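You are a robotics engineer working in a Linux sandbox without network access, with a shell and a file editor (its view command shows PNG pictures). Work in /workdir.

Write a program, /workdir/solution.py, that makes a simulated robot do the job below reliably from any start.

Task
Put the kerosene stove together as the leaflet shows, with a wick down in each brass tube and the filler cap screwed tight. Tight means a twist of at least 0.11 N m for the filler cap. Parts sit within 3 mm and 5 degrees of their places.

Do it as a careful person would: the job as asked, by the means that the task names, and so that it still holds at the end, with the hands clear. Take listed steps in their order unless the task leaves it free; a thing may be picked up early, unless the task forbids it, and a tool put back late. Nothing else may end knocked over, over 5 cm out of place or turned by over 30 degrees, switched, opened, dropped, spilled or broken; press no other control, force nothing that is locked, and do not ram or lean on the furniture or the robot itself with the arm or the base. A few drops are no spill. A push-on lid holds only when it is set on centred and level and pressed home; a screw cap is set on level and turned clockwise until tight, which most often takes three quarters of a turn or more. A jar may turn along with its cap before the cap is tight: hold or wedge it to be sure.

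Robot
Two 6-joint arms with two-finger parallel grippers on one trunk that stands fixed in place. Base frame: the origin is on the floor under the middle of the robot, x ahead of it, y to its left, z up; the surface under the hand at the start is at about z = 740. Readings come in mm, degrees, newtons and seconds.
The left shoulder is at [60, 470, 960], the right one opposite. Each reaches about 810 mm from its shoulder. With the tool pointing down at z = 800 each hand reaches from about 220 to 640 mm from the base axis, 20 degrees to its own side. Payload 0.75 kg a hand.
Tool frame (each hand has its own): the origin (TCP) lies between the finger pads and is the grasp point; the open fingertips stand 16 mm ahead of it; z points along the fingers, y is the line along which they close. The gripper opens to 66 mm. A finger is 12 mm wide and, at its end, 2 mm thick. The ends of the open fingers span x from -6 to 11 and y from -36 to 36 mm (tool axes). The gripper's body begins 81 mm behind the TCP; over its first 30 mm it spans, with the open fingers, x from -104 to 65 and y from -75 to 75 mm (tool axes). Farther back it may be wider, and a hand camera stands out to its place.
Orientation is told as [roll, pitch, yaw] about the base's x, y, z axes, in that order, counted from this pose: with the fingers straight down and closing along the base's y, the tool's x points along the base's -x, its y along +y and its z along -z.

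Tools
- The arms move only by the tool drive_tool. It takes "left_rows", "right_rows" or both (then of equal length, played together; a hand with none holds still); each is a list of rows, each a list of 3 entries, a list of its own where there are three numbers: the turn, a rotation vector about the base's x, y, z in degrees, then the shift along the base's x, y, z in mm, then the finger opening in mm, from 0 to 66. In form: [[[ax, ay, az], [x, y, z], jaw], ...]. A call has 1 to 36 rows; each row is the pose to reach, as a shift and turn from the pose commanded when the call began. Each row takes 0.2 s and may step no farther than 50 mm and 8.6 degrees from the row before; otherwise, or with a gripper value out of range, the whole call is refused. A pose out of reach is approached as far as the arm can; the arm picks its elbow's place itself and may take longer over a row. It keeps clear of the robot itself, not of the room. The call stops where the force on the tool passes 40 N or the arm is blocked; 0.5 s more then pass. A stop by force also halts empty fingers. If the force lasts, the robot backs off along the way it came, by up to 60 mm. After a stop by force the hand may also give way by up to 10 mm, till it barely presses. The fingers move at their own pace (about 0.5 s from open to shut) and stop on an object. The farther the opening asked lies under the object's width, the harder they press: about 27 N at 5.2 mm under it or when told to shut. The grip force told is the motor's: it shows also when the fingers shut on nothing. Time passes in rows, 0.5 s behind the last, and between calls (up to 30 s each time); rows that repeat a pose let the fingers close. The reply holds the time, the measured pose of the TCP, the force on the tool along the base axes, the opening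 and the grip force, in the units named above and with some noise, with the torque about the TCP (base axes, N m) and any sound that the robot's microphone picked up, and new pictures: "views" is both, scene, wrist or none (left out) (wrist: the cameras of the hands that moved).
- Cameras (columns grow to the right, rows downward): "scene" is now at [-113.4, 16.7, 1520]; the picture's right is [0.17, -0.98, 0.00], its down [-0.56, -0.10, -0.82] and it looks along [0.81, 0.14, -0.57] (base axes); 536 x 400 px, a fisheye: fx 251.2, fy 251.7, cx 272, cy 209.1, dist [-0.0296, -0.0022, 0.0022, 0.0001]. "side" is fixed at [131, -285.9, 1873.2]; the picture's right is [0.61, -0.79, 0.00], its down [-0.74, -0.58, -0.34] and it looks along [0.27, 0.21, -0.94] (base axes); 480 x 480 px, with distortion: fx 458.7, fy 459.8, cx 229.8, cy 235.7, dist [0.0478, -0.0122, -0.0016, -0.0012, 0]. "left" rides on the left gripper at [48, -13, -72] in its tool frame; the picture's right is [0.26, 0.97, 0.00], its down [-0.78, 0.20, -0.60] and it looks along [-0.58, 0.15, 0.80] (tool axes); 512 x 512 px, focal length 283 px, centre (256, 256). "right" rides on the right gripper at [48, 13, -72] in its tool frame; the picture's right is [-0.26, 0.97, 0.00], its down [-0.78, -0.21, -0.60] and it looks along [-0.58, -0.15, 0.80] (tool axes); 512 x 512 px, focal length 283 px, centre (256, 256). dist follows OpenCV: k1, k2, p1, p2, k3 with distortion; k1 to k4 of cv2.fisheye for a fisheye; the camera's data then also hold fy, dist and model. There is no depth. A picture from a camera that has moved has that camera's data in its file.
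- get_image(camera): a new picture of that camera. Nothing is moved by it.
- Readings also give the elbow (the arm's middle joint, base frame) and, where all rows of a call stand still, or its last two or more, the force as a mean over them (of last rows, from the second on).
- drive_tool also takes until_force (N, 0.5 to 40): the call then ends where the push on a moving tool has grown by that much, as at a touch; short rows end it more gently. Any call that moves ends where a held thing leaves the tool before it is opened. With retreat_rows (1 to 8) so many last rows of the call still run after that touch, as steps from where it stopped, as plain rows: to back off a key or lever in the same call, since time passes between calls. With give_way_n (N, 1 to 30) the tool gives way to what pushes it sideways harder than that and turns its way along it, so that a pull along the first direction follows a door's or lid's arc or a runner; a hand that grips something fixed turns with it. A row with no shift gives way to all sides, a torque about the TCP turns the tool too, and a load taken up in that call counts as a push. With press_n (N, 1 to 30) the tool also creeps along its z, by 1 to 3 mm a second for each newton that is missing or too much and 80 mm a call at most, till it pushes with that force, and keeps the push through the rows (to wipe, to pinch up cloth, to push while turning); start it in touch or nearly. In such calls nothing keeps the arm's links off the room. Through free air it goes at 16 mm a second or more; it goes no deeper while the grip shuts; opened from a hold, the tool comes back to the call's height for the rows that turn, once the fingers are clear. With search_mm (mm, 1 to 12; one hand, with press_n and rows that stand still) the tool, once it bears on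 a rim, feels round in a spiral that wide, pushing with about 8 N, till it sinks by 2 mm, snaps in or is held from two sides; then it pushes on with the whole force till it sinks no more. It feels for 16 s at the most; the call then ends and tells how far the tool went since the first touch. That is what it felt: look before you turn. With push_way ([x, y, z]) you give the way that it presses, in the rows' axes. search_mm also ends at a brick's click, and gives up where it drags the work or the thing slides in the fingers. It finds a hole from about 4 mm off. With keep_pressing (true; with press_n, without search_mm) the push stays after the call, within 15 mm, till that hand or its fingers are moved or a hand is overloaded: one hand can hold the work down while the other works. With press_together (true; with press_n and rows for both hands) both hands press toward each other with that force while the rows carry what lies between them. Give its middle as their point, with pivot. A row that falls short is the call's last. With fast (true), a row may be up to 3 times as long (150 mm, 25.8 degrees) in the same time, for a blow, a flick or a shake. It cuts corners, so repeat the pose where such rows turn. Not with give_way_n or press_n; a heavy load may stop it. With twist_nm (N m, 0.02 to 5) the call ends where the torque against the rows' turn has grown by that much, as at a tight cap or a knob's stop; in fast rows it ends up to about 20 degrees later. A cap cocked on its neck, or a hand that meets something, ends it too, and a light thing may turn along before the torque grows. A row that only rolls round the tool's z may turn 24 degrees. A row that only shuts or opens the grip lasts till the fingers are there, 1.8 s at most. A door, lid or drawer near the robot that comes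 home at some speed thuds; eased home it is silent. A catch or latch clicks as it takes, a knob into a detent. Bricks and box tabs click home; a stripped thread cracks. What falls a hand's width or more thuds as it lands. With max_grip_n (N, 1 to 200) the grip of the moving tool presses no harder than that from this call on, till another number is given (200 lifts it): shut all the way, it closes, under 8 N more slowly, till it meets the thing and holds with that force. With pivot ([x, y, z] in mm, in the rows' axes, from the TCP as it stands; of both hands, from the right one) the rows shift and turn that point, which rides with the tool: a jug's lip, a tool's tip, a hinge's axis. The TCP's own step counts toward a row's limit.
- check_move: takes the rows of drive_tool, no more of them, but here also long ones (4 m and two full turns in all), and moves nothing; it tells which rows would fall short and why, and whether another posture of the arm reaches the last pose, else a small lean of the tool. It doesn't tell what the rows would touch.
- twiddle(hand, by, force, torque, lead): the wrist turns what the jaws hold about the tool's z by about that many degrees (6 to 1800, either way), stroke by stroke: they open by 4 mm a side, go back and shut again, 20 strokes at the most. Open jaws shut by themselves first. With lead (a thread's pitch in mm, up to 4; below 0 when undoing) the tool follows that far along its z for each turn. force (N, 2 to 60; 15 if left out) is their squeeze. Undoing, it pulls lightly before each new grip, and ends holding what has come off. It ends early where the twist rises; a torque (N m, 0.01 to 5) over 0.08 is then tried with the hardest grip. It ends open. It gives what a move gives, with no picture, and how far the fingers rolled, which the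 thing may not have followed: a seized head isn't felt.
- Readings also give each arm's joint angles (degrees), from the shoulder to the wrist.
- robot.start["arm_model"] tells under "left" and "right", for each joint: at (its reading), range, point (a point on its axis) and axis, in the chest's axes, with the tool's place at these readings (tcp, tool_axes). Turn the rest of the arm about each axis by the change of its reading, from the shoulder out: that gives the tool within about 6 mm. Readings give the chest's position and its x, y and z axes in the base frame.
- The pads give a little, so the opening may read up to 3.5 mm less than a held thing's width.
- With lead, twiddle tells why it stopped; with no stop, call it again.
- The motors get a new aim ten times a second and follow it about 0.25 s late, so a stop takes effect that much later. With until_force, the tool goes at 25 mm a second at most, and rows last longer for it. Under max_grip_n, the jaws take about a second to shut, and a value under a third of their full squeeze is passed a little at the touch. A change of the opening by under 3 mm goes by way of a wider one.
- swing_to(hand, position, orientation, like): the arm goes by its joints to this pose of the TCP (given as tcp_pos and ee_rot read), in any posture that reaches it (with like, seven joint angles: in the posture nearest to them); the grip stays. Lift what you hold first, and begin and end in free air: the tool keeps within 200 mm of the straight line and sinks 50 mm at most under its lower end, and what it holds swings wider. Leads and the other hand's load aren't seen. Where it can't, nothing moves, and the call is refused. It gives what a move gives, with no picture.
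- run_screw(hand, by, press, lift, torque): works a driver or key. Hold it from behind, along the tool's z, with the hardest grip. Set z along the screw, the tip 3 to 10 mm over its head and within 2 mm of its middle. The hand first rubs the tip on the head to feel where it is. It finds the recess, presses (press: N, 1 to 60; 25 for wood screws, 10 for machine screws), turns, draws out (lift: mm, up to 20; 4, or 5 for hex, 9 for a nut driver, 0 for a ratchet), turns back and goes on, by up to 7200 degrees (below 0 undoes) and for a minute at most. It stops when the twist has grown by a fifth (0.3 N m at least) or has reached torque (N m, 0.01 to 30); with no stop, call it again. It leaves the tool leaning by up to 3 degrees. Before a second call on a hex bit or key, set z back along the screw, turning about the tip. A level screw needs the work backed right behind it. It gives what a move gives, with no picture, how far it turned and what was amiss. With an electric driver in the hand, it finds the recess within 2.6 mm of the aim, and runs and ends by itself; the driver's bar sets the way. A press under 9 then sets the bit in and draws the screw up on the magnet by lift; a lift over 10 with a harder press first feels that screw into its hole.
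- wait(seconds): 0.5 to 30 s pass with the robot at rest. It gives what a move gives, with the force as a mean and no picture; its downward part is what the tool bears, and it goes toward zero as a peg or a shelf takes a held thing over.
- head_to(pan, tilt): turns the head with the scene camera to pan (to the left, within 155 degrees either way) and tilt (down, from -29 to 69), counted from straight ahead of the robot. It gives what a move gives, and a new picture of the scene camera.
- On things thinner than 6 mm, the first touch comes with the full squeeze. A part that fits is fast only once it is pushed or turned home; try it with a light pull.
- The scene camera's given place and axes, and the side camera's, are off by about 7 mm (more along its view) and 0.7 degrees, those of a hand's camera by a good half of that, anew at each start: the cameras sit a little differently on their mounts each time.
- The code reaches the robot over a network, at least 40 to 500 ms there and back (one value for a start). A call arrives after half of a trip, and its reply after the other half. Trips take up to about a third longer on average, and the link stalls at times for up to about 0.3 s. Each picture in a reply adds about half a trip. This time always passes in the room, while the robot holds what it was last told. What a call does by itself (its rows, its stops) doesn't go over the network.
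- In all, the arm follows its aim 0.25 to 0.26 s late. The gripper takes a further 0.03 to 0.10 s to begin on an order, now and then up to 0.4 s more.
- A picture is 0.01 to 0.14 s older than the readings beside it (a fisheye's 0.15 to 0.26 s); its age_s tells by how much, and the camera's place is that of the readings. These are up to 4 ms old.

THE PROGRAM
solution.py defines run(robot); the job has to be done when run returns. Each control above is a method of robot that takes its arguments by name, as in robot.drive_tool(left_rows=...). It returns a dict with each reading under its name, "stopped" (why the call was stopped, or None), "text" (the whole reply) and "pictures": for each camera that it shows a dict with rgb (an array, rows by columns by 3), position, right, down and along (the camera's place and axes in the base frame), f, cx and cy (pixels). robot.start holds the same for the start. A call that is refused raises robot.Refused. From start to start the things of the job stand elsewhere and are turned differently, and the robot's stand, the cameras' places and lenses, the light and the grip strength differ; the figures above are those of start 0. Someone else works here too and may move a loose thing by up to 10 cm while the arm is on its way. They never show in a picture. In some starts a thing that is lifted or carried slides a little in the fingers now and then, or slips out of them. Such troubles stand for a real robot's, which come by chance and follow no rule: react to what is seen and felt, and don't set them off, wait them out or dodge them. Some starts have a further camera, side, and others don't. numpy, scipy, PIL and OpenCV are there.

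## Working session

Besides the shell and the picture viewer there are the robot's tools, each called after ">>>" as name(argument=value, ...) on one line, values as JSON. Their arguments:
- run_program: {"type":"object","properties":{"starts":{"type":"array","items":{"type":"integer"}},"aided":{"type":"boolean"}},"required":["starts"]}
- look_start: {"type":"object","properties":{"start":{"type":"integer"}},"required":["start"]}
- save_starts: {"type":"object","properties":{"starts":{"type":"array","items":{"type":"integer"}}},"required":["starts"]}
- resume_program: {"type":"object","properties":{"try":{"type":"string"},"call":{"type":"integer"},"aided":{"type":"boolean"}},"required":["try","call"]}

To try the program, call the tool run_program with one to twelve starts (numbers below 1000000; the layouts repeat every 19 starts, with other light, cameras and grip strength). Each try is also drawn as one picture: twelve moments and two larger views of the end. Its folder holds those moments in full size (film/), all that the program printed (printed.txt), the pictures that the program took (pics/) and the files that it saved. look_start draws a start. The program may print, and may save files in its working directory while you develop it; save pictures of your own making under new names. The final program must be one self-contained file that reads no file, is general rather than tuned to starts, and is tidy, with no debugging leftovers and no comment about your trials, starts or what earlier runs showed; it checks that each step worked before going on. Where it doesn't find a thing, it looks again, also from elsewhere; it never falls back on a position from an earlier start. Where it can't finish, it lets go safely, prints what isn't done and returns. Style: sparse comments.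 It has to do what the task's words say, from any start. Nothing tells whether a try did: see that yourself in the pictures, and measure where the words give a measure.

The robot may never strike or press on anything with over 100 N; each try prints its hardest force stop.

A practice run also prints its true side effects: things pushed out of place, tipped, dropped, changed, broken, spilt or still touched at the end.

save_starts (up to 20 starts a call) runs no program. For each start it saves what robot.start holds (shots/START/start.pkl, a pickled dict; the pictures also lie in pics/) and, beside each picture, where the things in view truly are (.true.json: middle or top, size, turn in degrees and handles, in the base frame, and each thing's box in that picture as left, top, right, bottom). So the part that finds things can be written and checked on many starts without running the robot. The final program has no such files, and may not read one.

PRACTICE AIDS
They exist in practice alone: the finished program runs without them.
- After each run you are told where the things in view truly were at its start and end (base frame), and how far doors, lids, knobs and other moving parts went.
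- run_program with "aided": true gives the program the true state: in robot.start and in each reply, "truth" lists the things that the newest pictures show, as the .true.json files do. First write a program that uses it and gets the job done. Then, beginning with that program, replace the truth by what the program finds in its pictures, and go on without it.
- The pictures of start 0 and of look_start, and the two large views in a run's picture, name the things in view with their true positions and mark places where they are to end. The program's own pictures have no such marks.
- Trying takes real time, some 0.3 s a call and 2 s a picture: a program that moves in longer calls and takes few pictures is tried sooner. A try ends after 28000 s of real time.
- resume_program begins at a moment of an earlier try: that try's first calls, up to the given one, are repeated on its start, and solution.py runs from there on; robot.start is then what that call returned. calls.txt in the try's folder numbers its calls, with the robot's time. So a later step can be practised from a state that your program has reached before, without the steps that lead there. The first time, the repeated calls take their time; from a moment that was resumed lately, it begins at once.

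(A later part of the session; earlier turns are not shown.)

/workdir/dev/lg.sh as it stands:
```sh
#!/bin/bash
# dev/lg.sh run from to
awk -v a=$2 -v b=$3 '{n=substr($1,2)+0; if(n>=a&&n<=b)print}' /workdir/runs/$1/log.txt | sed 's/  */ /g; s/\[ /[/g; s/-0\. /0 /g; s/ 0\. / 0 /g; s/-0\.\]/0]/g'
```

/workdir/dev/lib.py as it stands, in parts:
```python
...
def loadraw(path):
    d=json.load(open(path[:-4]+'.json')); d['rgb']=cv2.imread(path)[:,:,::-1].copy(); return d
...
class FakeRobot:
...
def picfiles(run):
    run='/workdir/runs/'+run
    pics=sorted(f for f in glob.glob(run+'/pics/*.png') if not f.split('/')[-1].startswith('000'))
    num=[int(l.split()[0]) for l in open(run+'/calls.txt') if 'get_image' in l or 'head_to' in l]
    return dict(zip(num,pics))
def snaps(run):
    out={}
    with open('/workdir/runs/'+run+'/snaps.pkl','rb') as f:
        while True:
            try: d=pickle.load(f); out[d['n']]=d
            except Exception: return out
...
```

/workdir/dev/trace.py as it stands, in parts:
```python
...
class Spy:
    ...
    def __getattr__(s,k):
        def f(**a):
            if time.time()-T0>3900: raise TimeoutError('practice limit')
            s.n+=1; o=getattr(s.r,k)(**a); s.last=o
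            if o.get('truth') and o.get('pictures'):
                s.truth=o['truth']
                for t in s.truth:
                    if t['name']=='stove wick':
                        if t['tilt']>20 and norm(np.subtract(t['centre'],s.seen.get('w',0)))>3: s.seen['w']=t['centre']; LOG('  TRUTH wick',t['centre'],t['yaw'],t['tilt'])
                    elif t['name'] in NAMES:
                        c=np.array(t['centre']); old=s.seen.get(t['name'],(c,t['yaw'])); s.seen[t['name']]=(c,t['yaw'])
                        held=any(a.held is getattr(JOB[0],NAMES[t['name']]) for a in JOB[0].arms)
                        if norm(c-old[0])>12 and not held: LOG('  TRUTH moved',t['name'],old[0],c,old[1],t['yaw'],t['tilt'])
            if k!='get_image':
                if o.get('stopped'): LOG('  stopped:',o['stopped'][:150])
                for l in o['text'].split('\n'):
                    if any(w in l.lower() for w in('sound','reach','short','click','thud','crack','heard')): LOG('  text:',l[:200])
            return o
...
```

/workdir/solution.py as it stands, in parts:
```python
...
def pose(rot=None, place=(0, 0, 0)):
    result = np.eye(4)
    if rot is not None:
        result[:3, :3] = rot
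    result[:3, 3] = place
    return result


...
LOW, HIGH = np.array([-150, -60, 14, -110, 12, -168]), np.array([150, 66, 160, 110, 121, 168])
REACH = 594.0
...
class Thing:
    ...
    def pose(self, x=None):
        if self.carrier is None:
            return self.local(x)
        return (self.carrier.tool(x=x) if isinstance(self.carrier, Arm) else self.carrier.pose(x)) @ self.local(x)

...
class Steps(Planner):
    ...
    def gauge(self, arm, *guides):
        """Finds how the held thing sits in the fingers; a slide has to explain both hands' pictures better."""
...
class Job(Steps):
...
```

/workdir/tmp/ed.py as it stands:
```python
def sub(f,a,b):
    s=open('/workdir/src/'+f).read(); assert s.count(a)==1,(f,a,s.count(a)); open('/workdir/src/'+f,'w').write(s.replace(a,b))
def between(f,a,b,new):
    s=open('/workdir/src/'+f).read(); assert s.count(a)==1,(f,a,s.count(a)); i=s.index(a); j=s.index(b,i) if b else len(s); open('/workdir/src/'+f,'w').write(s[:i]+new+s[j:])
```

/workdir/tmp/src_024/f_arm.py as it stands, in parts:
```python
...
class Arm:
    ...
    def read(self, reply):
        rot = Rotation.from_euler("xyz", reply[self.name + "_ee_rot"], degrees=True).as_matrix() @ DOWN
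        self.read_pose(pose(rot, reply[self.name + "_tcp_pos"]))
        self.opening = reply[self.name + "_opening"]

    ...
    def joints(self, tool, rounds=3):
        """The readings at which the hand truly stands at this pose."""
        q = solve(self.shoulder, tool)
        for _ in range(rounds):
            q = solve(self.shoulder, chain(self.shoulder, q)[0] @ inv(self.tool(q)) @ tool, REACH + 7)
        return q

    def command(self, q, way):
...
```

>>> run_program(starts=[38,39,40,43,46,52,48,50,51,54,55,56], aided=true)

```text
start 38: the program ran to its end; ended at 261 s after 80 calls; force stops 0; side effects: none; picture: runs/024_start38/film.png
truly, at the start (base frame, mm): stove tank middle [490.0, -139.0, 841.0], turned -84.0 degrees; stove wick middle [290.0, 169.0, 774.0], turned -100.0 degrees; stove wick middle [283.0, 134.0, 774.0], turned -100.0 degrees; stove wick middle [277.0, 98.0, 774.0], turned -100.0 degrees; stove wick middle [329.0, 162.0, 774.0], turned -100.0 degrees; stove wick middle [322.0, 127.0, 774.0], turned -100.0 degrees; stove wick middle [316.0, 91.0, 774.0], turned -100.0 degrees; narrow pierced sleeve middle [306.0, -282.0, 776.0], turned 105.0 degrees; wide pierced sleeve middle [571.0, 276.0, 778.0], turned 58.0 degrees; heat shield middle [520.0, 105.0, 786.0], turned -96.0 degrees; pan support middle [483.0, -401.0, 751.0], turned 66.0 degrees; filler cap middle [338.0, 27.0, 748.0], turned 170.0 degrees; wick block middle [303.0, 130.0, 753.0], turned -100.0 degrees; tube cap middle [344.0, 436.0, 755.0], turned -90.0 degrees; leaflet middle [739.0, -130.0, 873.0], turned -90.0 degrees; steaming tube middle [455.0, 510.0, 802.0], turned -90.0 degrees
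truly, at the end (base frame, mm): stove tank middle [490.0, -139.0, 841.0], turned -84.0 degrees; stove wick middle [290.0, 169.0, 774.0], turned -100.0 degrees; stove wick middle [283.0, 134.0, 774.0], turned -100.0 degrees; stove wick middle [277.0, 98.0, 774.0], turned -100.0 degrees; stove wick middle [329.0, 162.0, 774.0], turned -100.0 degrees; stove wick middle [322.0, 127.0, 774.0], turned -100.0 degrees; stove wick middle [316.0, 91.0, 774.0], turned -100.0 degrees; narrow pierced sleeve middle [306.0, -282.0, 776.0], turned 105.0 degrees; wide pierced sleeve middle [571.0, 276.0, 778.0], turned 58.0 degrees; heat shield middle [520.0, 105.0, 786.0], turned -96.0 degrees; pan support middle [483.0, -401.0, 751.0], turned 66.0 degrees; filler cap middle [286.0, -86.0, 748.0], turned 171.0 degrees; wick block middle [303.0, 130.0, 753.0], turned -100.0 degrees; steaming tube middle [455.0, 510.0, 802.0], turned -90.0 degrees; tube cap middle [332.0, 528.0, 755.0], turned -90.0 degrees; tube cap middle [344.0, 436.0, 755.0], turned -90.0 degrees
Trouble: practice drop
Trouble: the right arm was stopped: out of reach
Trouble: the right arm was stopped: out of reach
Trouble: the right arm was stopped: out of reach
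Trouble: the right arm was stopped: out of reach
Trouble: the right arm was stopped: out of reach
Trouble: the right arm was stopped: out of reach
Trouble: the right arm was stopped: out of reach
Trouble: the right arm was stopped: out of reach
Trouble: the right arm was stopped: out of reach
Not done: screw the filler cap tight; put in the wicks; put in the narrow sleeve; put in the wide sleeve; put in the heat shield; put in the pan support

start 39: the program ran to its end; ended at 226 s after 63 calls; force stops 0; side effects: stove cap is still touched; picture: runs/024_start39/film.png
truly, at the start (base frame, mm): stove tank middle [487.0, -101.0, 841.0], turned -180.0 degrees; stove wick middle [339.0, 184.0, 774.0], turned -106.0 degrees; stove wick middle [329.0, 149.0, 774.0], turned -106.0 degrees; stove wick middle [319.0, 114.0, 774.0], turned -106.0 degrees; stove wick middle [377.0, 173.0, 774.0], turned -106.0 degrees; stove wick middle [368.0, 138.0, 774.0], turned -106.0 degrees; stove wick middle [358.0, 103.0, 774.0], turned -106.0 degrees; narrow pierced sleeve middle [311.0, -153.0, 776.0], turned -46.0 degrees; wide pierced sleeve middle [521.0, 338.0, 778.0], turned 85.0 degrees; heat shield middle [510.0, 125.0, 786.0], turned 96.0 degrees; pan support middle [487.0, -346.0, 751.0], turned 89.0 degrees; filler cap middle [342.0, 40.0, 748.0], turned 180.0 degrees; wick block middle [348.0, 144.0, 753.0], turned -106.0 degrees; leaflet middle [719.0, -78.0, 873.0], turned -90.0 degrees
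truly, at the end (base frame, mm): stove tank middle [487.0, -101.0, 841.0], turned -180.0 degrees; stove wick middle [339.0, 184.0, 774.0], turned -106.0 degrees; stove wick middle [329.0, 149.0, 774.0], turned -106.0 degrees; stove wick middle [319.0, 114.0, 774.0], turned -106.0 degrees; stove wick middle [377.0, 173.0, 774.0], turned -106.0 degrees; stove wick middle [368.0, 138.0, 774.0], turned -106.0 degrees; stove wick middle [358.0, 103.0, 774.0], turned -106.0 degrees; narrow pierced sleeve middle [311.0, -153.0, 776.0], turned -46.0 degrees; wide pierced sleeve middle [521.0, 338.0, 778.0], turned 85.0 degrees; heat shield middle [510.0, 125.0, 786.0], turned 96.0 degrees; pan support middle [487.0, -346.0, 751.0], turned 89.0 degrees; filler cap middle [486.0, -8.0, 856.0], turned 70.0 degrees; wick block middle [348.0, 144.0, 753.0], turned -106.0 degrees; leaflet middle [719.0, -78.0, 873.0], turned -90.0 degrees
                     ~~~~~^^^^^^^^^^^
  File "solution.py", line 1801, in <lambda>
    _wrap(Job,'gauge',lambda W,r,a,*_:'op %.1f F%s pad %s tilt %.1f lean %.1f %s %s'%(a.opening,RD(a,'force'),apply(inv(a.held.local()),PAD),180-lean(inv(a.held.local())),lean(a.held.pose()),a.held.place,TRUTH(a.held)),False)
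                                                                                                ~~^^^^^^^^^^^
  File "solution.py", line 1777, in RD
    def RD(a,k): return np.array(SPY[0].last[a.name+'_'+k])
                                 ~~~~~~~~~~~^^^^^^^^^^^^^^
KeyError: 'left_force'

start 40: the program ran to its end; ended at 202 s after 54 calls; force stops 0; side effects: stove cap is still touched; picture: runs/024_start40/film.png
truly, at the start (base frame, mm): stove tank middle [498.0, -13.0, 841.0], turned 176.0 degrees; stove wick middle [325.0, 280.0, 774.0], turned -116.0 degrees; stove wick middle [309.0, 248.0, 774.0], turned -116.0 degrees; stove wick middle [294.0, 215.0, 774.0], turned -116.0 degrees; stove wick middle [361.0, 262.0, 774.0], turned -116.0 degrees; stove wick middle [345.0, 230.0, 774.0], turned -116.0 degrees; stove wick middle [330.0, 198.0, 774.0], turned -116.0 degrees; narrow pierced sleeve middle [286.0, 95.0, 776.0], turned -83.0 degrees; wide pierced sleeve middle [378.0, 500.0, 778.0], turned -42.0 degrees; heat shield middle [500.0, 252.0, 786.0], turned 64.0 degrees; pan support middle [446.0, -248.0, 751.0], turned 85.0 degrees; filler cap middle [302.0, 366.0, 748.0], turned 76.0 degrees; wick block middle [327.0, 239.0, 753.0], turned -116.0 degrees
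truly, at the end (base frame, mm): stove tank middle [498.0, -13.0, 841.0], turned 176.0 degrees; stove wick middle [325.0, 280.0, 774.0], turned -116.0 degrees; stove wick middle [309.0, 248.0, 774.0], turned -116.0 degrees; stove wick middle [294.0, 215.0, 774.0], turned -116.0 degrees; stove wick middle [361.0, 262.0, 774.0], turned -116.0 degrees; stove wick middle [345.0, 230.0, 774.0], turned -116.0 degrees; stove wick middle [330.0, 198.0, 774.0], turned -116.0 degrees; narrow pierced sleeve middle [286.0, 95.0, 776.0], turned -83.0 degrees; wide pierced sleeve middle [378.0, 500.0, 778.0], turned -42.0 degrees; heat shield middle [500.0, 252.0, 786.0], turned 64.0 degrees; pan support middle [446.0, -248.0, 751.0], turned 85.0 degrees; filler cap middle [506.0, 80.0, 857.0], turned 91.0 degrees; leaflet middle [739.0, 70.0, 873.0], turned -90.0 degrees; wick block middle [327.0, 239.0, 753.0], turned -116.0 degrees
                     ~~~~~^^^^^^^^^^^
  File "solution.py", line 1801, in <lambda>
    _wrap(Job,'gauge',lambda W,r,a,*_:'op %.1f F%s pad %s tilt %.1f lean %.1f %s %s'%(a.opening,RD(a,'force'),apply(inv(a.held.local()),PAD),180-lean(inv(a.held.local())),lean(a.held.pose()),a.held.place,TRUTH(a.held)),False)
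                                                                                                ~~^^^^^^^^^^^
  File "solution.py", line 1777, in RD
    def RD(a,k): return np.array(SPY[0].last[a.name+'_'+k])
                                 ~~~~~~~~~~~^^^^^^^^^^^^^^
KeyError: 'left_force'

start 43: the program ran to its end; ended at 275 s after 69 calls; force stops 0; side effects: stove cap is still touched; picture: runs/024_start43/film.png
truly, at the start (base frame, mm): stove tank middle [463.0, -77.0, 841.0], turned -91.0 degrees; stove wick middle [295.0, 216.0, 774.0], turned -75.0 degrees; stove wick middle [304.0, 181.0, 774.0], turned -75.0 degrees; stove wick middle [313.0, 146.0, 774.0], turned -75.0 degrees; stove wick middle [334.0, 226.0, 774.0], turned -75.0 degrees; stove wick middle [343.0, 191.0, 774.0], turned -75.0 degrees; stove wick middle [352.0, 156.0, 774.0], turned -75.0 degrees; narrow pierced sleeve middle [290.0, -86.0, 776.0], turned 165.0 degrees; wide pierced sleeve middle [519.0, 331.0, 778.0], turned 11.0 degrees; heat shield middle [553.0, 129.0, 786.0], turned -94.0 degrees; pan support middle [487.0, -348.0, 751.0], turned 166.0 degrees; filler cap middle [303.0, 83.0, 748.0], turned -156.0 degrees; wick block middle [324.0, 186.0, 753.0], turned -75.0 degrees; tube cap middle [344.0, 486.0, 755.0], turned -90.0 degrees; steaming tube middle [560.0, 530.0, 802.0], turned -90.0 degrees; steaming tube middle [455.0, 560.0, 802.0], turned -90.0 degrees
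truly, at the end (base frame, mm): stove tank middle [463.0, -77.0, 841.0], turned -91.0 degrees; stove wick middle [295.0, 216.0, 774.0], turned -75.0 degrees; stove wick middle [304.0, 181.0, 774.0], turned -75.0 degrees; stove wick middle [313.0, 146.0, 774.0], turned -75.0 degrees; stove wick middle [334.0, 226.0, 774.0], turned -75.0 degrees; stove wick middle [343.0, 191.0, 774.0], turned -75.0 degrees; stove wick middle [352.0, 156.0, 774.0], turned -75.0 degrees; narrow pierced sleeve middle [290.0, -86.0, 776.0], turned 165.0 degrees; wide pierced sleeve middle [519.0, 331.0, 778.0], turned 11.0 degrees; heat shield middle [553.0, 129.0, 786.0], turned -94.0 degrees; pan support middle [487.0, -348.0, 751.0], turned 166.0 degrees; filler cap middle [369.0, -77.0, 855.0], turned 153.0 degrees; wick block middle [324.0, 186.0, 753.0], turned -75.0 degrees; leaflet middle [739.0, -80.0, 873.0], turned -90.0 degrees
                    ~~~~~^^^^^^^^^^^
  File "solution.py", line 1801, in <lambda>
    _wrap(Job,'gauge',lambda W,r,a,*_:'op %.1f F%s pad %s tilt %.1f lean %.1f %s %s'%(a.opening,RD(a,'force'),apply(inv(a.held.local()),PAD),180-lean(inv(a.held.local())),lean(a.held.pose()),a.held.place,TRUTH(a.held)),False)
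                                                                                                ~~^^^^^^^^^^^
  File "solution.py", line 1777, in RD
    def RD(a,k): return np.array(SPY[0].last[a.name+'_'+k])
                                 ~~~~~~~~~~~^^^^^^^^^^^^^^
KeyError: 'right_force'

start 46: the program ran to its end; ended at 246 s after 62 calls; force stops 0; side effects: stove cap is still touched; picture: runs/024_start46/film.png
truly, at the start (base frame, mm): stove tank middle [481.0, -25.0, 841.0], turned -89.0 degrees; stove wick middle [322.0, 229.0, 774.0], turned -97.0 degrees; stove wick middle [317.0, 194.0, 774.0], turned -97.0 degrees; stove wick middle [313.0, 158.0, 774.0], turned -97.0 degrees; stove wick middle [361.0, 224.0, 774.0], turned -97.0 degrees; stove wick middle [357.0, 189.0, 774.0], turned -97.0 degrees; stove wick middle [353.0, 153.0, 774.0], turned -97.0 degrees; narrow pierced sleeve middle [286.0, -147.0, 776.0], turned 13.0 degrees; wide pierced sleeve middle [532.0, 336.0, 778.0], turned 98.0 degrees; heat shield middle [560.0, 175.0, 786.0], turned -90.0 degrees; pan support middle [484.0, -292.0, 751.0], turned 173.0 degrees; filler cap middle [272.0, -48.0, 748.0], turned 25.0 degrees; wick block middle [337.0, 191.0, 753.0], turned -97.0 degrees; tube cap middle [344.0, 536.0, 755.0], turned -90.0 degrees; steaming tube middle [455.0, 610.0, 802.0], turned -90.0 degrees; leaflet middle [739.0, -30.0, 873.0], turned -90.0 degrees
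truly, at the end (base frame, mm): stove tank middle [481.0, -25.0, 841.0], turned -89.0 degrees; stove wick middle [322.0, 229.0, 774.0], turned -97.0 degrees; stove wick middle [317.0, 194.0, 774.0], turned -97.0 degrees; stove wick middle [313.0, 158.0, 774.0], turned -97.0 degrees; stove wick middle [361.0, 224.0, 774.0], turned -97.0 degrees; stove wick middle [357.0, 189.0, 774.0], turned -97.0 degrees; stove wick middle [353.0, 153.0, 774.0], turned -97.0 degrees; narrow pierced sleeve middle [286.0, -147.0, 776.0], turned 13.0 degrees; wide pierced sleeve middle [532.0, 336.0, 778.0], turned 98.0 degrees; heat shield middle [560.0, 175.0, 786.0], turned -90.0 degrees; pan support middle [484.0, -292.0, 751.0], turned 173.0 degrees; filler cap middle [388.0, -29.0, 857.0], turned 146.0 degrees; wick block middle [337.0, 191.0, 753.0], turned -97.0 degrees; leaflet middle [739.0, -30.0, 873.0], turned -90.0 degrees
                    ~~~~~^^^^^^^^^^^
  File "solution.py", line 1801, in <lambda>
    _wrap(Job,'gauge',lambda W,r,a,*_:'op %.1f F%s pad %s tilt %.1f lean %.1f %s %s'%(a.opening,RD(a,'force'),apply(inv(a.held.local()),PAD),180-lean(inv(a.held.local())),lean(a.held.pose()),a.held.place,TRUTH(a.held)),False)
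                                                                                                ~~^^^^^^^^^^^
  File "solution.py", line 1777, in RD
    def RD(a,k): return np.array(SPY[0].last[a.name+'_'+k])
                                 ~~~~~~~~~~~^^^^^^^^^^^^^^
KeyError: 'right_force'

start 52: the program ran to its end; ended at 243 s after 63 calls; force stops 0; side effects: stove cap is still touched; picture: runs/024_start52/film.png
truly, at the start (base frame, mm): stove tank middle [451.0, -37.0, 841.0], turned -88.0 degrees; stove wick middle [303.0, 196.0, 774.0], turned -63.0 degrees; stove wick middle [320.0, 164.0, 774.0], turned -63.0 degrees; stove wick middle [336.0, 132.0, 774.0], turned -63.0 degrees; stove wick middle [339.0, 215.0, 774.0], turned -63.0 degrees; stove wick middle [355.0, 182.0, 774.0], turned -63.0 degrees; stove wick middle [372.0, 150.0, 774.0], turned -63.0 degrees; narrow pierced sleeve middle [283.0, -12.0, 776.0], turned 17.0 degrees; wide pierced sleeve middle [518.0, 328.0, 778.0], turned -12.0 degrees; heat shield middle [499.0, 187.0, 786.0], turned -88.0 degrees; pan support middle [479.0, -300.0, 751.0], turned 55.0 degrees; filler cap middle [284.0, 67.0, 748.0], turned 110.0 degrees; wick block middle [338.0, 173.0, 753.0], turned -63.0 degrees; leaflet middle [739.0, -30.0, 873.0], turned -90.0 degrees; tube cap middle [344.0, 536.0, 755.0], turned -90.0 degrees
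truly, at the end (base frame, mm): stove tank middle [451.0, -37.0, 841.0], turned -88.0 degrees; stove wick middle [303.0, 196.0, 774.0], turned -63.0 degrees; stove wick middle [320.0, 164.0, 774.0], turned -63.0 degrees; stove wick middle [336.0, 132.0, 774.0], turned -63.0 degrees; stove wick middle [339.0, 215.0, 774.0], turned -63.0 degrees; stove wick middle [355.0, 182.0, 774.0], turned -63.0 degrees; stove wick middle [372.0, 150.0, 774.0], turned -63.0 degrees; narrow pierced sleeve middle [283.0, -12.0, 776.0], turned 17.0 degrees; wide pierced sleeve middle [518.0, 328.0, 778.0], turned -12.0 degrees; heat shield middle [499.0, 187.0, 786.0], turned -88.0 degrees; pan support middle [479.0, -300.0, 751.0], turned 55.0 degrees; filler cap middle [358.0, -42.0, 858.0], turned 60.0 degrees; wick block middle [338.0, 173.0, 753.0], turned -63.0 degrees; leaflet middle [739.0, -30.0, 873.0], turned -90.0 degrees
                    ~~~~~^^^^^^^^^^^
  File "solution.py", line 1801, in <lambda>
    _wrap(Job,'gauge',lambda W,r,a,*_:'op %.1f F%s pad %s tilt %.1f lean %.1f %s %s'%(a.opening,RD(a,'force'),apply(inv(a.held.local()),PAD),180-lean(inv(a.held.local())),lean(a.held.pose()),a.held.place,TRUTH(a.held)),False)
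                                                                                                ~~^^^^^^^^^^^
  File "solution.py", line 1777, in RD
    def RD(a,k): return np.array(SPY[0].last[a.name+'_'+k])
                                 ~~~~~~~~~~~^^^^^^^^^^^^^^
KeyError: 'right_force'

start 48: the program ran to its end; ended at 382 s after 103 calls; force stops 0; side effects: stove cap is still touched; picture: runs/024_start48/film.png
truly, at the start (base frame, mm): stove tank middle [525.0, -80.0, 841.0], turned -90.0 degrees; stove wick middle [349.0, 178.0, 774.0], turned -89.0 degrees; stove wick middle [350.0, 142.0, 774.0], turned -89.0 degrees; stove wick middle [350.0, 106.0, 774.0], turned -89.0 degrees; stove wick middle [389.0, 178.0, 774.0], turned -89.0 degrees; stove wick middle [390.0, 142.0, 774.0], turned -89.0 degrees; stove wick middle [390.0, 106.0, 774.0], turned -89.0 degrees; narrow pierced sleeve middle [323.0, -315.0, 776.0], turned 147.0 degrees; wide pierced sleeve middle [404.0, 299.0, 778.0], turned 52.0 degrees; heat shield middle [610.0, 125.0, 786.0], turned -90.0 degrees; pan support middle [488.0, -349.0, 751.0], turned -172.0 degrees; filler cap middle [463.0, 104.0, 748.0], turned 120.0 degrees; wick block middle [370.0, 142.0, 753.0], turned -89.0 degrees; tube cap middle [394.0, 486.0, 755.0], turned -90.0 degrees; steaming tube middle [505.0, 560.0, 802.0], turned -90.0 degrees; steaming tube middle [610.0, 530.0, 802.0], turned -90.0 degrees
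truly, at the end (base frame, mm): stove tank middle [525.0, -80.0, 841.0], turned -90.0 degrees; stove wick middle [349.0, 178.0, 774.0], turned -89.0 degrees; stove wick middle [350.0, 142.0, 774.0], turned -89.0 degrees; stove wick middle [350.0, 106.0, 774.0], turned -89.0 degrees; stove wick middle [389.0, 178.0, 774.0], turned -89.0 degrees; stove wick middle [390.0, 142.0, 774.0], turned -89.0 degrees; stove wick middle [390.0, 106.0, 774.0], turned -89.0 degrees; narrow pierced sleeve middle [323.0, -315.0, 776.0], turned 147.0 degrees; wide pierced sleeve middle [404.0, 299.0, 778.0], turned 52.0 degrees; heat shield middle [610.0, 125.0, 786.0], turned -90.0 degrees; pan support middle [488.0, -349.0, 751.0], turned -172.0 degrees; filler cap middle [433.0, -80.0, 860.0], turned -180.0 degrees; wick block middle [370.0, 142.0, 753.0], turned -89.0 degrees; leaflet middle [789.0, -80.0, 873.0], turned -90.0 degrees
                     ~~~~~^^^^^^^^^^^
  File "solution.py", line 1801, in <lambda>
    _wrap(Job,'gauge',lambda W,r,a,*_:'op %.1f F%s pad %s tilt %.1f lean %.1f %s %s'%(a.opening,RD(a,'force'),apply(inv(a.held.local()),PAD),180-lean(inv(a.held.local())),lean(a.held.pose()),a.held.place,TRUTH(a.held)),False)
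                                                                                                ~~^^^^^^^^^^^
  File "solution.py", line 1777, in RD
    def RD(a,k): return np.array(SPY[0].last[a.name+'_'+k])
                                 ~~~~~~~~~~~^^^^^^^^^^^^^^
KeyError: 'left_force'

start 50: the program ran to its end; ended at 218 s after 59 calls; force stops 0; side effects: stove cap is still touched; picture: runs/024_start50/film.png
truly, at the start (base frame, mm): stove tank middle [507.0, 17.0, 841.0], turned -87.0 degrees; stove wick middle [325.0, 323.0, 774.0], turned -89.0 degrees; stove wick middle [326.0, 287.0, 774.0], turned -89.0 degrees; stove wick middle [326.0, 251.0, 774.0], turned -89.0 degrees; stove wick middle [365.0, 324.0, 774.0], turned -89.0 degrees; stove wick middle [366.0, 288.0, 774.0], turned -89.0 degrees; stove wick middle [366.0, 252.0, 774.0], turned -89.0 degrees; narrow pierced sleeve middle [330.0, -78.0, 776.0], turned -95.0 degrees; wide pierced sleeve middle [522.0, 455.0, 778.0], turned -92.0 degrees; heat shield middle [515.0, 254.0, 786.0], turned -114.0 degrees; pan support middle [431.0, -249.0, 751.0], turned -168.0 degrees; filler cap middle [274.0, 187.0, 748.0], turned 153.0 degrees; wick block middle [346.0, 288.0, 753.0], turned -89.0 degrees; tube cap middle [344.0, 586.0, 755.0], turned -90.0 degrees; steaming tube middle [455.0, 660.0, 802.0], turned -90.0 degrees; steaming tube middle [560.0, 630.0, 802.0], turned -90.0 degrees
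truly, at the end (base frame, mm): stove tank middle [507.0, 17.0, 841.0], turned -87.0 degrees; stove wick middle [325.0, 323.0, 774.0], turned -89.0 degrees; stove wick middle [326.0, 287.0, 774.0], turned -89.0 degrees; stove wick middle [326.0, 251.0, 774.0], turned -89.0 degrees; stove wick middle [365.0, 324.0, 774.0], turned -89.0 degrees; stove wick middle [366.0, 288.0, 774.0], turned -89.0 degrees; stove wick middle [366.0, 252.0, 774.0], turned -89.0 degrees; narrow pierced sleeve middle [330.0, -78.0, 776.0], turned -95.0 degrees; wide pierced sleeve middle [522.0, 455.0, 778.0], turned -92.0 degrees; heat shield middle [515.0, 254.0, 786.0], turned -114.0 degrees; pan support middle [431.0, -249.0, 751.0], turned -168.0 degrees; filler cap middle [415.0, 14.0, 854.0], turned -114.0 degrees; wick block middle [346.0, 288.0, 753.0], turned -89.0 degrees; leaflet middle [739.0, 20.0, 873.0], turned -90.0 degrees
                     ~~~~~^^^^^^^^^^^
  File "solution.py", line 1801, in <lambda>
    _wrap(Job,'gauge',lambda W,r,a,*_:'op %.1f F%s pad %s tilt %.1f lean %.1f %s %s'%(a.opening,RD(a,'force'),apply(inv(a.held.local()),PAD),180-lean(inv(a.held.local())),lean(a.held.pose()),a.held.place,TRUTH(a.held)),False)
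                                                                                                ~~^^^^^^^^^^^
  File "solution.py", line 1777, in RD
    def RD(a,k): return np.array(SPY[0].last[a.name+'_'+k])
                                 ~~~~~~~~~~~^^^^^^^^^^^^^^
KeyError: 'left_force'

start 51: the program ran to its end; ended at 221 s after 62 calls; force stops 0; side effects: stove cap is still touched; picture: runs/024_start51/film.png
truly, at the start (base frame, mm): stove tank middle [567.0, -18.0, 841.0], turned -93.0 degrees; stove wick middle [460.0, 269.0, 774.0], turned -127.0 degrees; stove wick middle [439.0, 240.0, 774.0], turned -127.0 degrees; stove wick middle [417.0, 211.0, 774.0], turned -127.0 degrees; stove wick middle [492.0, 245.0, 774.0], turned -127.0 degrees; stove wick middle [471.0, 216.0, 774.0], turned -127.0 degrees; stove wick middle [449.0, 187.0, 774.0], turned -127.0 degrees; narrow pierced sleeve middle [370.0, -254.0, 776.0], turned 67.0 degrees; wide pierced sleeve middle [469.0, 380.0, 778.0], turned -127.0 degrees; heat shield middle [619.0, 201.0, 786.0], turned 61.0 degrees; pan support middle [610.0, -279.0, 751.0], turned 10.0 degrees; filler cap middle [369.0, -19.0, 748.0], turned -100.0 degrees; wick block middle [455.0, 228.0, 753.0], turned -127.0 degrees
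truly, at the end (base frame, mm): stove tank middle [567.0, -18.0, 841.0], turned -93.0 degrees; stove wick middle [460.0, 269.0, 774.0], turned -127.0 degrees; stove wick middle [439.0, 240.0, 774.0], turned -127.0 degrees; stove wick middle [417.0, 211.0, 774.0], turned -127.0 degrees; stove wick middle [492.0, 245.0, 774.0], turned -127.0 degrees; stove wick middle [471.0, 216.0, 774.0], turned -127.0 degrees; stove wick middle [449.0, 187.0, 774.0], turned -127.0 degrees; narrow pierced sleeve middle [370.0, -254.0, 776.0], turned 67.0 degrees; wide pierced sleeve middle [469.0, 380.0, 778.0], turned -127.0 degrees; heat shield middle [619.0, 201.0, 786.0], turned 61.0 degrees; pan support middle [610.0, -279.0, 751.0], turned 10.0 degrees; filler cap middle [474.0, -16.0, 857.0], turned -142.0 degrees; wick block middle [455.0, 228.0, 753.0], turned -127.0 degrees; leaflet middle [839.0, -30.0, 873.0], turned -90.0 degrees; tube cap middle [444.0, 536.0, 755.0], turned -90.0 degrees
                    ~~~~~^^^^^^^^^^^
  File "solution.py", line 1801, in <lambda>
    _wrap(Job,'gauge',lambda W,r,a,*_:'op %.1f F%s pad %s tilt %.1f lean %.1f %s %s'%(a.opening,RD(a,'force'),apply(inv(a.held.local()),PAD),180-lean(inv(a.held.local())),lean(a.held.pose()),a.held.place,TRUTH(a.held)),False)
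                                                                                                ~~^^^^^^^^^^^
  File "solution.py", line 1777, in RD
    def RD(a,k): return np.array(SPY[0].last[a.name+'_'+k])
                                 ~~~~~~~~~~~^^^^^^^^^^^^^^
KeyError: 'right_force'

start 54: the program ran to its end; ended at 464 s after 154 calls; force stops 0; side effects: stove cap is still touched; picture: runs/024_start54/film.png
truly, at the start (base frame, mm): stove tank middle [478.0, -130.0, 841.0], turned 89.0 degrees; stove wick middle [282.0, 109.0, 774.0], turned -91.0 degrees; stove wick middle [281.0, 73.0, 774.0], turned -91.0 degrees; stove wick middle [281.0, 37.0, 774.0], turned -91.0 degrees; stove wick middle [322.0, 108.0, 774.0], turned -91.0 degrees; stove wick middle [321.0, 72.0, 774.0], turned -91.0 degrees; stove wick middle [321.0, 36.0, 774.0], turned -91.0 degrees; narrow pierced sleeve middle [310.0, -130.0, 776.0], turned -107.0 degrees; wide pierced sleeve middle [448.0, 253.0, 778.0], turned -72.0 degrees; heat shield middle [658.0, 183.0, 786.0], turned -90.0 degrees; pan support middle [479.0, -390.0, 751.0], turned -135.0 degrees; filler cap middle [451.0, 33.0, 748.0], turned -158.0 degrees; wick block middle [301.0, 73.0, 753.0], turned -91.0 degrees; tube cap middle [344.0, 436.0, 755.0], turned -90.0 degrees; steaming tube middle [455.0, 510.0, 802.0], turned -90.0 degrees
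truly, at the end (base frame, mm): stove tank middle [476.0, -107.0, 841.0], turned 157.0 degrees; stove wick middle [282.0, 109.0, 774.0], turned -91.0 degrees; narrow pierced sleeve middle [310.0, -130.0, 776.0], turned -107.0 degrees; wide pierced sleeve middle [448.0, 253.0, 778.0], turned -72.0 degrees; heat shield middle [658.0, 183.0, 786.0], turned -90.0 degrees; pan support middle [479.0, -390.0, 751.0], turned -135.0 degrees; filler cap middle [510.0, -25.0, 856.0], turned -150.0 degrees; wick block middle [301.0, 73.0, 753.0], turned -91.0 degrees; leaflet middle [735.0, -144.0, 873.0], turned -90.0 degrees
                     ~~~~~^^^^^^^^^^^
  File "solution.py", line 1801, in <lambda>
    _wrap(Job,'gauge',lambda W,r,a,*_:'op %.1f F%s pad %s tilt %.1f lean %.1f %s %s'%(a.opening,RD(a,'force'),apply(inv(a.held.local()),PAD),180-lean(inv(a.held.local())),lean(a.held.pose()),a.held.place,TRUTH(a.held)),False)
                                                                                                ~~^^^^^^^^^^^
  File "solution.py", line 1777, in RD
    def RD(a,k): return np.array(SPY[0].last[a.name+'_'+k])
                                 ~~~~~~~~~~~^^^^^^^^^^^^^^
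KeyError: 'left_force'

start 55: the program ran to its end; ended at 299 s after 82 calls; force stops 0; side effects: stove cap is still touched; picture: runs/024_start55/film.png
truly, at the start (base frame, mm): stove tank middle [497.0, -62.0, 841.0], turned 91.0 degrees; stove wick middle [317.0, 201.0, 774.0], turned -101.0 degrees; stove wick middle [311.0, 165.0, 774.0], turned -101.0 degrees; stove wick middle [304.0, 130.0, 774.0], turned -101.0 degrees; stove wick middle [357.0, 193.0, 774.0], turned -101.0 degrees; stove wick middle [350.0, 158.0, 774.0], turned -101.0 degrees; stove wick middle [343.0, 122.0, 774.0], turned -101.0 degrees; narrow pierced sleeve middle [303.0, -228.0, 776.0], turned 120.0 degrees; wide pierced sleeve middle [545.0, 384.0, 778.0], turned -84.0 degrees; heat shield middle [529.0, 165.0, 786.0], turned 112.0 degrees; pan support middle [479.0, -331.0, 751.0], turned -65.0 degrees; filler cap middle [298.0, -41.0, 748.0], turned -85.0 degrees; wick block middle [330.0, 162.0, 753.0], turned -101.0 degrees; tube cap middle [344.0, 536.0, 755.0], turned -90.0 degrees; steaming tube middle [455.0, 610.0, 802.0], turned -90.0 degrees; steaming tube middle [560.0, 580.0, 802.0], turned -90.0 degrees
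truly, at the end (base frame, mm): stove tank middle [453.0, -85.0, 841.0], turned 67.0 degrees; stove wick middle [317.0, 201.0, 774.0], turned -101.0 degrees; stove wick middle [311.0, 165.0, 774.0], turned -101.0 degrees; stove wick middle [304.0, 130.0, 774.0], turned -101.0 degrees; stove wick middle [357.0, 193.0, 774.0], turned -101.0 degrees; stove wick middle [350.0, 158.0, 774.0], turned -101.0 degrees; stove wick middle [343.0, 122.0, 774.0], turned -101.0 degrees; narrow pierced sleeve middle [303.0, -228.0, 776.0], turned 120.0 degrees; wide pierced sleeve middle [545.0, 384.0, 778.0], turned -84.0 degrees; heat shield middle [529.0, 165.0, 786.0], turned 112.0 degrees; pan support middle [479.0, -331.0, 751.0], turned -65.0 degrees; filler cap middle [536.0, -119.0, 858.0], turned -117.0 degrees; leaflet middle [737.0, -30.0, 873.0], turned -90.0 degrees; wick block middle [330.0, 162.0, 753.0], turned -101.0 degrees; leaflet middle [946.0, -30.0, 873.0], turned 90.0 degrees
                    ~~~~~^^^^^^^^^^^
  File "solution.py", line 1801, in <lambda>
    _wrap(Job,'gauge',lambda W,r,a,*_:'op %.1f F%s pad %s tilt %.1f lean %.1f %s %s'%(a.opening,RD(a,'force'),apply(inv(a.held.local()),PAD),180-lean(inv(a.held.local())),lean(a.held.pose()),a.held.place,TRUTH(a.held)),False)
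                                                                                                ~~^^^^^^^^^^^
  File "solution.py", line 1777, in RD
    def RD(a,k): return np.array(SPY[0].last[a.name+'_'+k])
                                 ~~~~~~~~~~~^^^^^^^^^^^^^^
KeyError: 'right_force'

start 56: the program ran to its end; ended at 299 s after 77 calls; force stops 0; side effects: stove cap is still touched; picture: runs/024_start56/film.png
truly, at the start (base frame, mm): stove tank middle [576.0, -24.0, 841.0], turned -89.0 degrees; stove wick middle [487.0, 232.0, 774.0], turned -94.0 degrees; stove wick middle [484.0, 197.0, 774.0], turned -94.0 degrees; stove wick middle [482.0, 161.0, 774.0], turned -94.0 degrees; stove wick middle [527.0, 230.0, 774.0], turned -94.0 degrees; stove wick middle [524.0, 194.0, 774.0], turned -94.0 degrees; stove wick middle [522.0, 158.0, 774.0], turned -94.0 degrees; narrow pierced sleeve middle [407.0, 57.0, 776.0], turned 119.0 degrees; wide pierced sleeve middle [547.0, 348.0, 778.0], turned 40.0 degrees; heat shield middle [634.0, 175.0, 786.0], turned -90.0 degrees; pan support middle [534.0, -330.0, 751.0], turned -84.0 degrees; filler cap middle [422.0, -128.0, 748.0], turned 94.0 degrees; wick block middle [504.0, 195.0, 753.0], turned -94.0 degrees; tube cap middle [444.0, 536.0, 755.0], turned -90.0 degrees
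truly, at the end (base frame, mm): stove tank middle [576.0, -24.0, 841.0], turned -89.0 degrees; stove wick middle [487.0, 232.0, 774.0], turned -94.0 degrees; stove wick middle [484.0, 197.0, 774.0], turned -94.0 degrees; stove wick middle [482.0, 161.0, 774.0], turned -94.0 degrees; stove wick middle [527.0, 230.0, 774.0], turned -94.0 degrees; stove wick middle [524.0, 194.0, 774.0], turned -94.0 degrees; stove wick middle [522.0, 158.0, 774.0], turned -94.0 degrees; narrow pierced sleeve middle [407.0, 57.0, 776.0], turned 119.0 degrees; wide pierced sleeve middle [547.0, 348.0, 778.0], turned 40.0 degrees; heat shield middle [634.0, 175.0, 786.0], turned -90.0 degrees; pan support middle [534.0, -330.0, 751.0], turned -84.0 degrees; filler cap middle [482.0, -27.0, 855.0], turned 44.0 degrees; wick block middle [504.0, 195.0, 753.0], turned -94.0 degrees; leaflet middle [839.0, -30.0, 873.0], turned -90.0 degrees
                    ~~~~~^^^^^^^^^^^
  File "solution.py", line 1801, in <lambda>
    _wrap(Job,'gauge',lambda W,r,a,*_:'op %.1f F%s pad %s tilt %.1f lean %.1f %s %s'%(a.opening,RD(a,'force'),apply(inv(a.held.local()),PAD),180-lean(inv(a.held.local())),lean(a.held.pose()),a.held.place,TRUTH(a.held)),False)
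                                                                                                ~~^^^^^^^^^^^
  File "solution.py", line 1777, in RD
    def RD(a,k): return np.array(SPY[0].last[a.name+'_'+k])
                                 ~~~~~~~~~~~^^^^^^^^^^^^^^
KeyError: 'right_force'
```

```bash
cd /workdir; sed -i "s/s.n+=1; o=getattr(s.r,k)(\*\*a); s.last=o/s.n+=1; o=getattr(s.r,k)(**a); s.last=o if 'left_force' in o else s.last/" dev/trace.py; grep -n "s.last=" dev/trace.py; dev/lg.sh 024_start38 52 80 | grep -v " see " | cut -c1-330; grep -h "text:" runs/024_*/log.txt | cut -c1-250 | sed -E 's/^\[[0-9]+\] +//' | sort | uniq -c | sort -rn | head -20
```

```text
6:    def __init__(s,r): s.r=r; s.start=r.start; s.Refused=r.Refused; s.n=0; s.truth=r.start.get('truth'); s.last=r.start; s.seen={}
10:            s.n+=1; o=getattr(s.r,k)(**a); s.last=o if 'left_force' in o else s.last
[56] jaw 0 op 28.6 grip 24 F[-0.4 -0.9 1. ] T[2. 7. -4.]
[58] DROP filler cap [290.8 -60.4 866.5] 39.53875401941215
[59] text: heard: thud
[59] jaw 66 op 65.6 grip 0 F[4. 7. -1.2] T[20. -8. 5.]
[60] jaw 0 op 0.0 grip 19 F[2.8 6.6 -1.3] T[9. -2. 3.]
[60] RECOVER
[61] jaw 12.0 op 12.0 grip 0 F[-0.6 -1.2 -1.2] T[31. -12. 7.]
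[62] text: right hand out of reach, approached as far as the arm can: row 3 (row 3: joint 5 at its end (1 is at the shoulder); short by 8.0 mm and 0.0 degrees)
[62] FIND filler cap
[63] text: right hand out of reach, approached as far as the arm can: row 1 (row 1: joint 5 at its end (1 is at the shoulder); short by 7.0 mm and 1.0 degrees)
[63] TROUBLE in find the right arm was stopped: out of reach
[63] RECOVER
[64] text: right hand out of reach, approached as far as the arm can: row 2 (row 2: joint 5 at its end (1 is at the shoulder); short by 11.0 mm and 0.0 degrees)
[64] FIND filler cap
[65] text: right hand out of reach, approached as far as the arm can: row 1 (row 1: joint 5 at its end (1 is at the shoulder); short by 11.0 mm and 1.0 degrees)
[65] TROUBLE in find the right arm was stopped: out of reach
[65] RECOVER
[66] text: right hand out of reach, approached as far as the arm can: row 2 (row 2: joint 5 at its end (1 is at the shoulder); short by 10.0 mm and 0.0 degrees)
[66] FIND filler cap
[67] text: right hand out of reach, approached as far as the arm can: row 1 (row 1: joint 5 at its end (1 is at the shoulder); short by 8.0 mm and 1.0 degrees)
[67] TROUBLE in find the right arm was stopped: out of reach
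[67] RECOVER
[68] text: right hand out of reach, approached as far as the arm can: row 2 (row 2: joint 5 at its end (1 is at the shoulder); short by 10.0 mm and 0.0 degrees)
[68] FIND filler cap
[69] text: right hand out of reach, approached as far as the arm can: row 1 (row 1: joint 5 at its end (1 is at the shoulder); short by 11.0 mm and 1.0 degrees)
[69] TROUBLE in find the right arm was stopped: out of reach
[69] RECOVER
[70] text: right hand out of reach, approached as far as the arm can: row 2 (row 2: joint 5 at its end (1 is at the shoulder); short by 9.0 mm and 1.0 degrees)
[70] FIND filler cap
[71] text: right hand out of reach, approached as far as the arm can: row 1 (row 1: joint 5 at its end (1 is at the shoulder); short by 10.0 mm and 1.0 degrees)
[71] TROUBLE in find the right arm was stopped: out of reach
[71] RECOVER
[72] text: right hand out of reach, approached as far as the arm can: row 2 (row 2: joint 5 at its end (1 is at the shoulder); short by 9.0 mm and 1.0 degrees)
[72] FIND filler cap
[73] text: right hand out of reach, approached as far as the arm can: row 1 (row 1: joint 5 at its end (1 is at the shoulder); short by 10.0 mm and 1.0 degrees)
[73] TROUBLE in find the right arm was stopped: out of reach
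[73] RECOVER
[74] text: right hand out of reach, approached as far as the arm can: row 1 (row 1: joint 5 at its end (1 is at the shoulder); short by 4.0 mm and 1.0 degrees)
[74] FIND filler cap
[75] text: right hand out of reach, approached as far as the arm can: row 1 (row 1: joint 5 at its end (1 is at the shoulder); short by 13.0 mm and 1.0 degrees)
[75] TROUBLE in find the right arm was stopped: out of reach
[75] RECOVER
[76] text: right hand out of reach, approached as far as the arm can: row 1 (row 1: joint 5 at its end (1 is at the shoulder); short by 3.0 mm and 1.0 degrees)
[76] FIND filler cap
[77] text: right hand out of reach, approached as far as the arm can: row 1 (row 1: joint 5 at its end (1 is at the shoulder); short by 12.0 mm and 1.0 degrees)
[77] TROUBLE in find the right arm was stopped: out of reach
[77] RECOVER
[78] text: right hand out of reach, approached as far as the arm can: row 1 (row 1: joint 5 at its end (1 is at the shoulder); short by 3.0 mm and 1.0 degrees)
[78] FIND filler cap
[79] text: right hand out of reach, approached as far as the arm can: row 1 (row 1: joint 5 at its end (1 is at the shoulder); short by 11.0 mm and 1.0 degrees)
[79] TROUBLE in find the right arm was stopped: out of reach
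[79] WITHDRAW
[80] text: right hand out of reach, approached as far as the arm can: row 1 (row 1: joint 5 at its end (1 is at the shoulder); short by 12.0 mm and 1.0 degrees)
[80] END cpu 47 turned 0 261.0
      3 text: right hand out of reach, approached as far as the arm can: row 1 (row 1: joint 5 at its end (1 is at the shoulder); short by 11.0 mm and 1.0 degrees)
      2 text: right hand out of reach, approached as far as the arm can: row 2 (row 2: joint 5 at its end (1 is at the shoulder); short by 9.0 mm and 1.0 degrees)
      2 text: right hand out of reach, approached as far as the arm can: row 2 (row 2: joint 5 at its end (1 is at the shoulder); short by 10.0 mm and 0.0 degrees)
      2 text: right hand out of reach, approached as far as the arm can: row 1 (row 1: joint 5 at its end (1 is at the shoulder); short by 3.0 mm and 1.0 degrees)
      2 text: right hand out of reach, approached as far as the arm can: row 1 (row 1: joint 5 at its end (1 is at the shoulder); short by 12.0 mm and 1.0 degrees)
      2 text: right hand out of reach, approached as far as the arm can: row 1 (row 1: joint 5 at its end (1 is at the shoulder); short by 10.0 mm and 1.0 degrees)
      1 text: right hand out of reach, approached as far as the arm can: row 3 (row 3: joint 5 at its end (1 is at the shoulder); short by 8.0 mm and 0.0 degrees)
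      1 text: right hand out of reach, approached as far as the arm can: row 2 (row 2: joint 5 at its end (1 is at the shoulder); short by 11.0 mm and 0.0 degrees)
      1 text: right hand out of reach, approached as far as the arm can: row 1 (row 1: joint 5 at its end (1 is at the shoulder); short by 8.0 mm and 1.0 degrees)
      1 text: right hand out of reach, approached as far as the arm can: row 1 (row 1: joint 5 at its end (1 is at the shoulder); short by 7.0 mm and 1.0 degrees)
      1 text: right hand out of reach, approached as far as the arm can: row 1 (row 1: joint 5 at its end (1 is at the shoulder); short by 4.0 mm and 1.0 degrees)
      1 text: right hand out of reach, approached as far as the arm can: row 1 (row 1: joint 5 at its end (1 is at the shoulder); short by 13.0 mm and 1.0 degrees)
      1 text: heard: thud
```

```bash
cd /workdir; python3 - <<'E'
import pickle
s=pickle.load(open('shots/0/start.pkl','rb'))
m=s['arm_model']['right']
print([(j['at'],j['range']) for j in (m['joints'] if isinstance(m,dict) and 'joints' in m else m)] if not isinstance(m,str) else m)
E
grep -n "^ *6[0-6] " runs/024_start38/calls.txt | cut -c1-200
```

```text
60:60 237.2 s drive_tool
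61:61 238.7 s drive_tool
62:62 240.4 s drive_tool
63:63 241.6 s drive_tool
64:64 242.8 s drive_tool
65:65 243.9 s drive_tool
66:66 245.2 s drive_toolTraceback (most recent call last):
  File "<stdin>", line 4, in <module>
TypeError: string indices must be integers, not 'str'
```

```bash
cd /workdir; python3 - <<'E'
import pickle
s=pickle.load(open('shots/0/start.pkl','rb'))
print(str(s['arm_model']['right'])[:1300])
E
```

```text
{'at': [52.37, 18.68, 0.0, 74.98, 0.07, 87.6, 52.06], 'range': [[-175.0, 175.0], [-104.0, 70.0], [0.0, 0.0], [2.0, 178.0], [-175.0, 175.0], [-105.0, 126.0], [-175.0, 175.0]], 'point': [[60.0, -470.0, -48.1], [60.0, -470.0, 0.0], [60.0, -470.0, 0.0], [153.1, -349.2, 265.1], [275.0, -191.1, 252.3], [335.9, -112.1, 246.0], [334.4, -113.8, 141.2]], 'axis': [[0.0, 0.0, 1.0], [-0.792, 0.6106, 0.0], [0.0, 0.0, 0.0], [-0.792, 0.6106, 0.0], [0.6093, 0.7904, -0.0638], [-0.7919, 0.6106, 0.0013], [-0.0145, -0.0167, -0.9998]], 'slides': [False, False, False, False, False, False, False], 'tcp': [333.1, -115.4, 46.3], 'tool_axes': [[-0.9999, -0.0045, 0.0138], [-0.0047, 0.9999, -0.0166], [-0.0137, -0.0167, -0.9998]]}
```

```bash
cd /workdir; python3 - <<'E'
exec(open('/workdir/tmp/ed.py').read())
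sub('f_arm.py',"""@ tool, REACH + 7)
        return q
""","""@ tool, REACH + 7)
        return np.clip(q, LOW - 3, HIGH + 3)
""")
sub('f_arm.py','"""The readings at which the hand truly stands at this pose."""','"""The readings at which the hand truly stands at this pose, or as near as the joints allow."""')
E
python3 dev/mk.py dev/trace.py dev/drop.py; rm -rf tmp/src_025; cp -r src tmp/src_025
cat > tmp/t4.py <<'E'
# smoke test of the wrappers: a kinematic fake robot that shows recorded pictures
import os; os.makedirs('/workdir/tmp/smoke',exist_ok=True); os.chdir('/workdir/tmp/smoke')
import sys,glob,json,re
exec(open('/workdir/solution.py').read())
lib=open('/workdir/dev/lib.py').read().split('\n'); exec('\n'.join(l for l in lib if not l.startswith('for _f')))
run_='023_start3'; S=snaps(run_); pf=picfiles(run_)
L=open('/workdir/runs/'+run_+'/log.txt').read(); ns=[int(n) for n in re.findall(r'\[(\d+)\] += gauge',L)]
fr=FakeRobot(3); fr.Refused=KeyError; SPY[0]=Spy(fr); W=JOB[0]=Job(SPY[0])
for n in ns[:1]+ns[8:9]+ns[-2:-1]:
    d=S[n]; o=W.arms+W.things; W.belief.x[:]=d['x']; W.belief.cov[:]=d['cov']
    for a,(q,op,h) in zip(W.arms,d['arms']): a.q,a.opening,a.held=q,op,None if h is None else o[h]
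    for t,(c,off,kn) in zip(W.things,d['things']): t.carrier,t.offset,t.known=None if c is None else o[c],off,kn
    fr.get_image=lambda camera:dict(pictures={camera:loadraw(pf[n if camera==d['arm'] else n-1])})
    a=[a for a in W.arms if a.held][0]; W.gauge(a,*([W.tank] if n>ns[0] else []))
print(open('log.txt').read()[-1500:])
E
python3 tmp/t4.py
```

```text
[2]   = weigh 0.35/n10 0.62/n33
[2]   = gauge op 29.0 F[ 0.3  0.4 -0.1] pad [ 0.09 -0.24 11.5 ] tilt 0.3 lean 0.4 [298.34 -25.81 777.79] 
[3]   see tank ok 0.71/0 n437 [ 0.02 -0.04 -0.    0.01 -0.05  0.04]
[4]   see tank ok 0.75/1 n190 [-0.07 -0.02  0.02  0.55 -0.25 -0.19]
[4]   = weigh 0.81/n22 0.83/n23
[4]   = gauge op 8.1 F[0.4 0.4 0.2] pad [-0.28 -0.19 46.76] tilt 34.7 lean 0.8 [541.58 -59.93 870.4 ] 
[5]   see tank ok 0.60/0 n368 [-0.02 -0.02  0.03  0.   -0.17  0.02]
[6]   see wick block ok 0.76/0 n63 [-0.01  0.01  0.    0.08 -0.07  0.09]
[6]   see tank ok 0.66/2 n178 [-0.04  0.07 -0.09  0.05  0.2   0.02]
[6]   = weigh 0.74/n125 0.60/n56
[6]   = gauge op 35.5 F[0.4 0.4 0.2] pad [ 50.83 -32.97  11.89] tilt 25.1 lean 0.1 [540.73 -99.49 948.82] 
```

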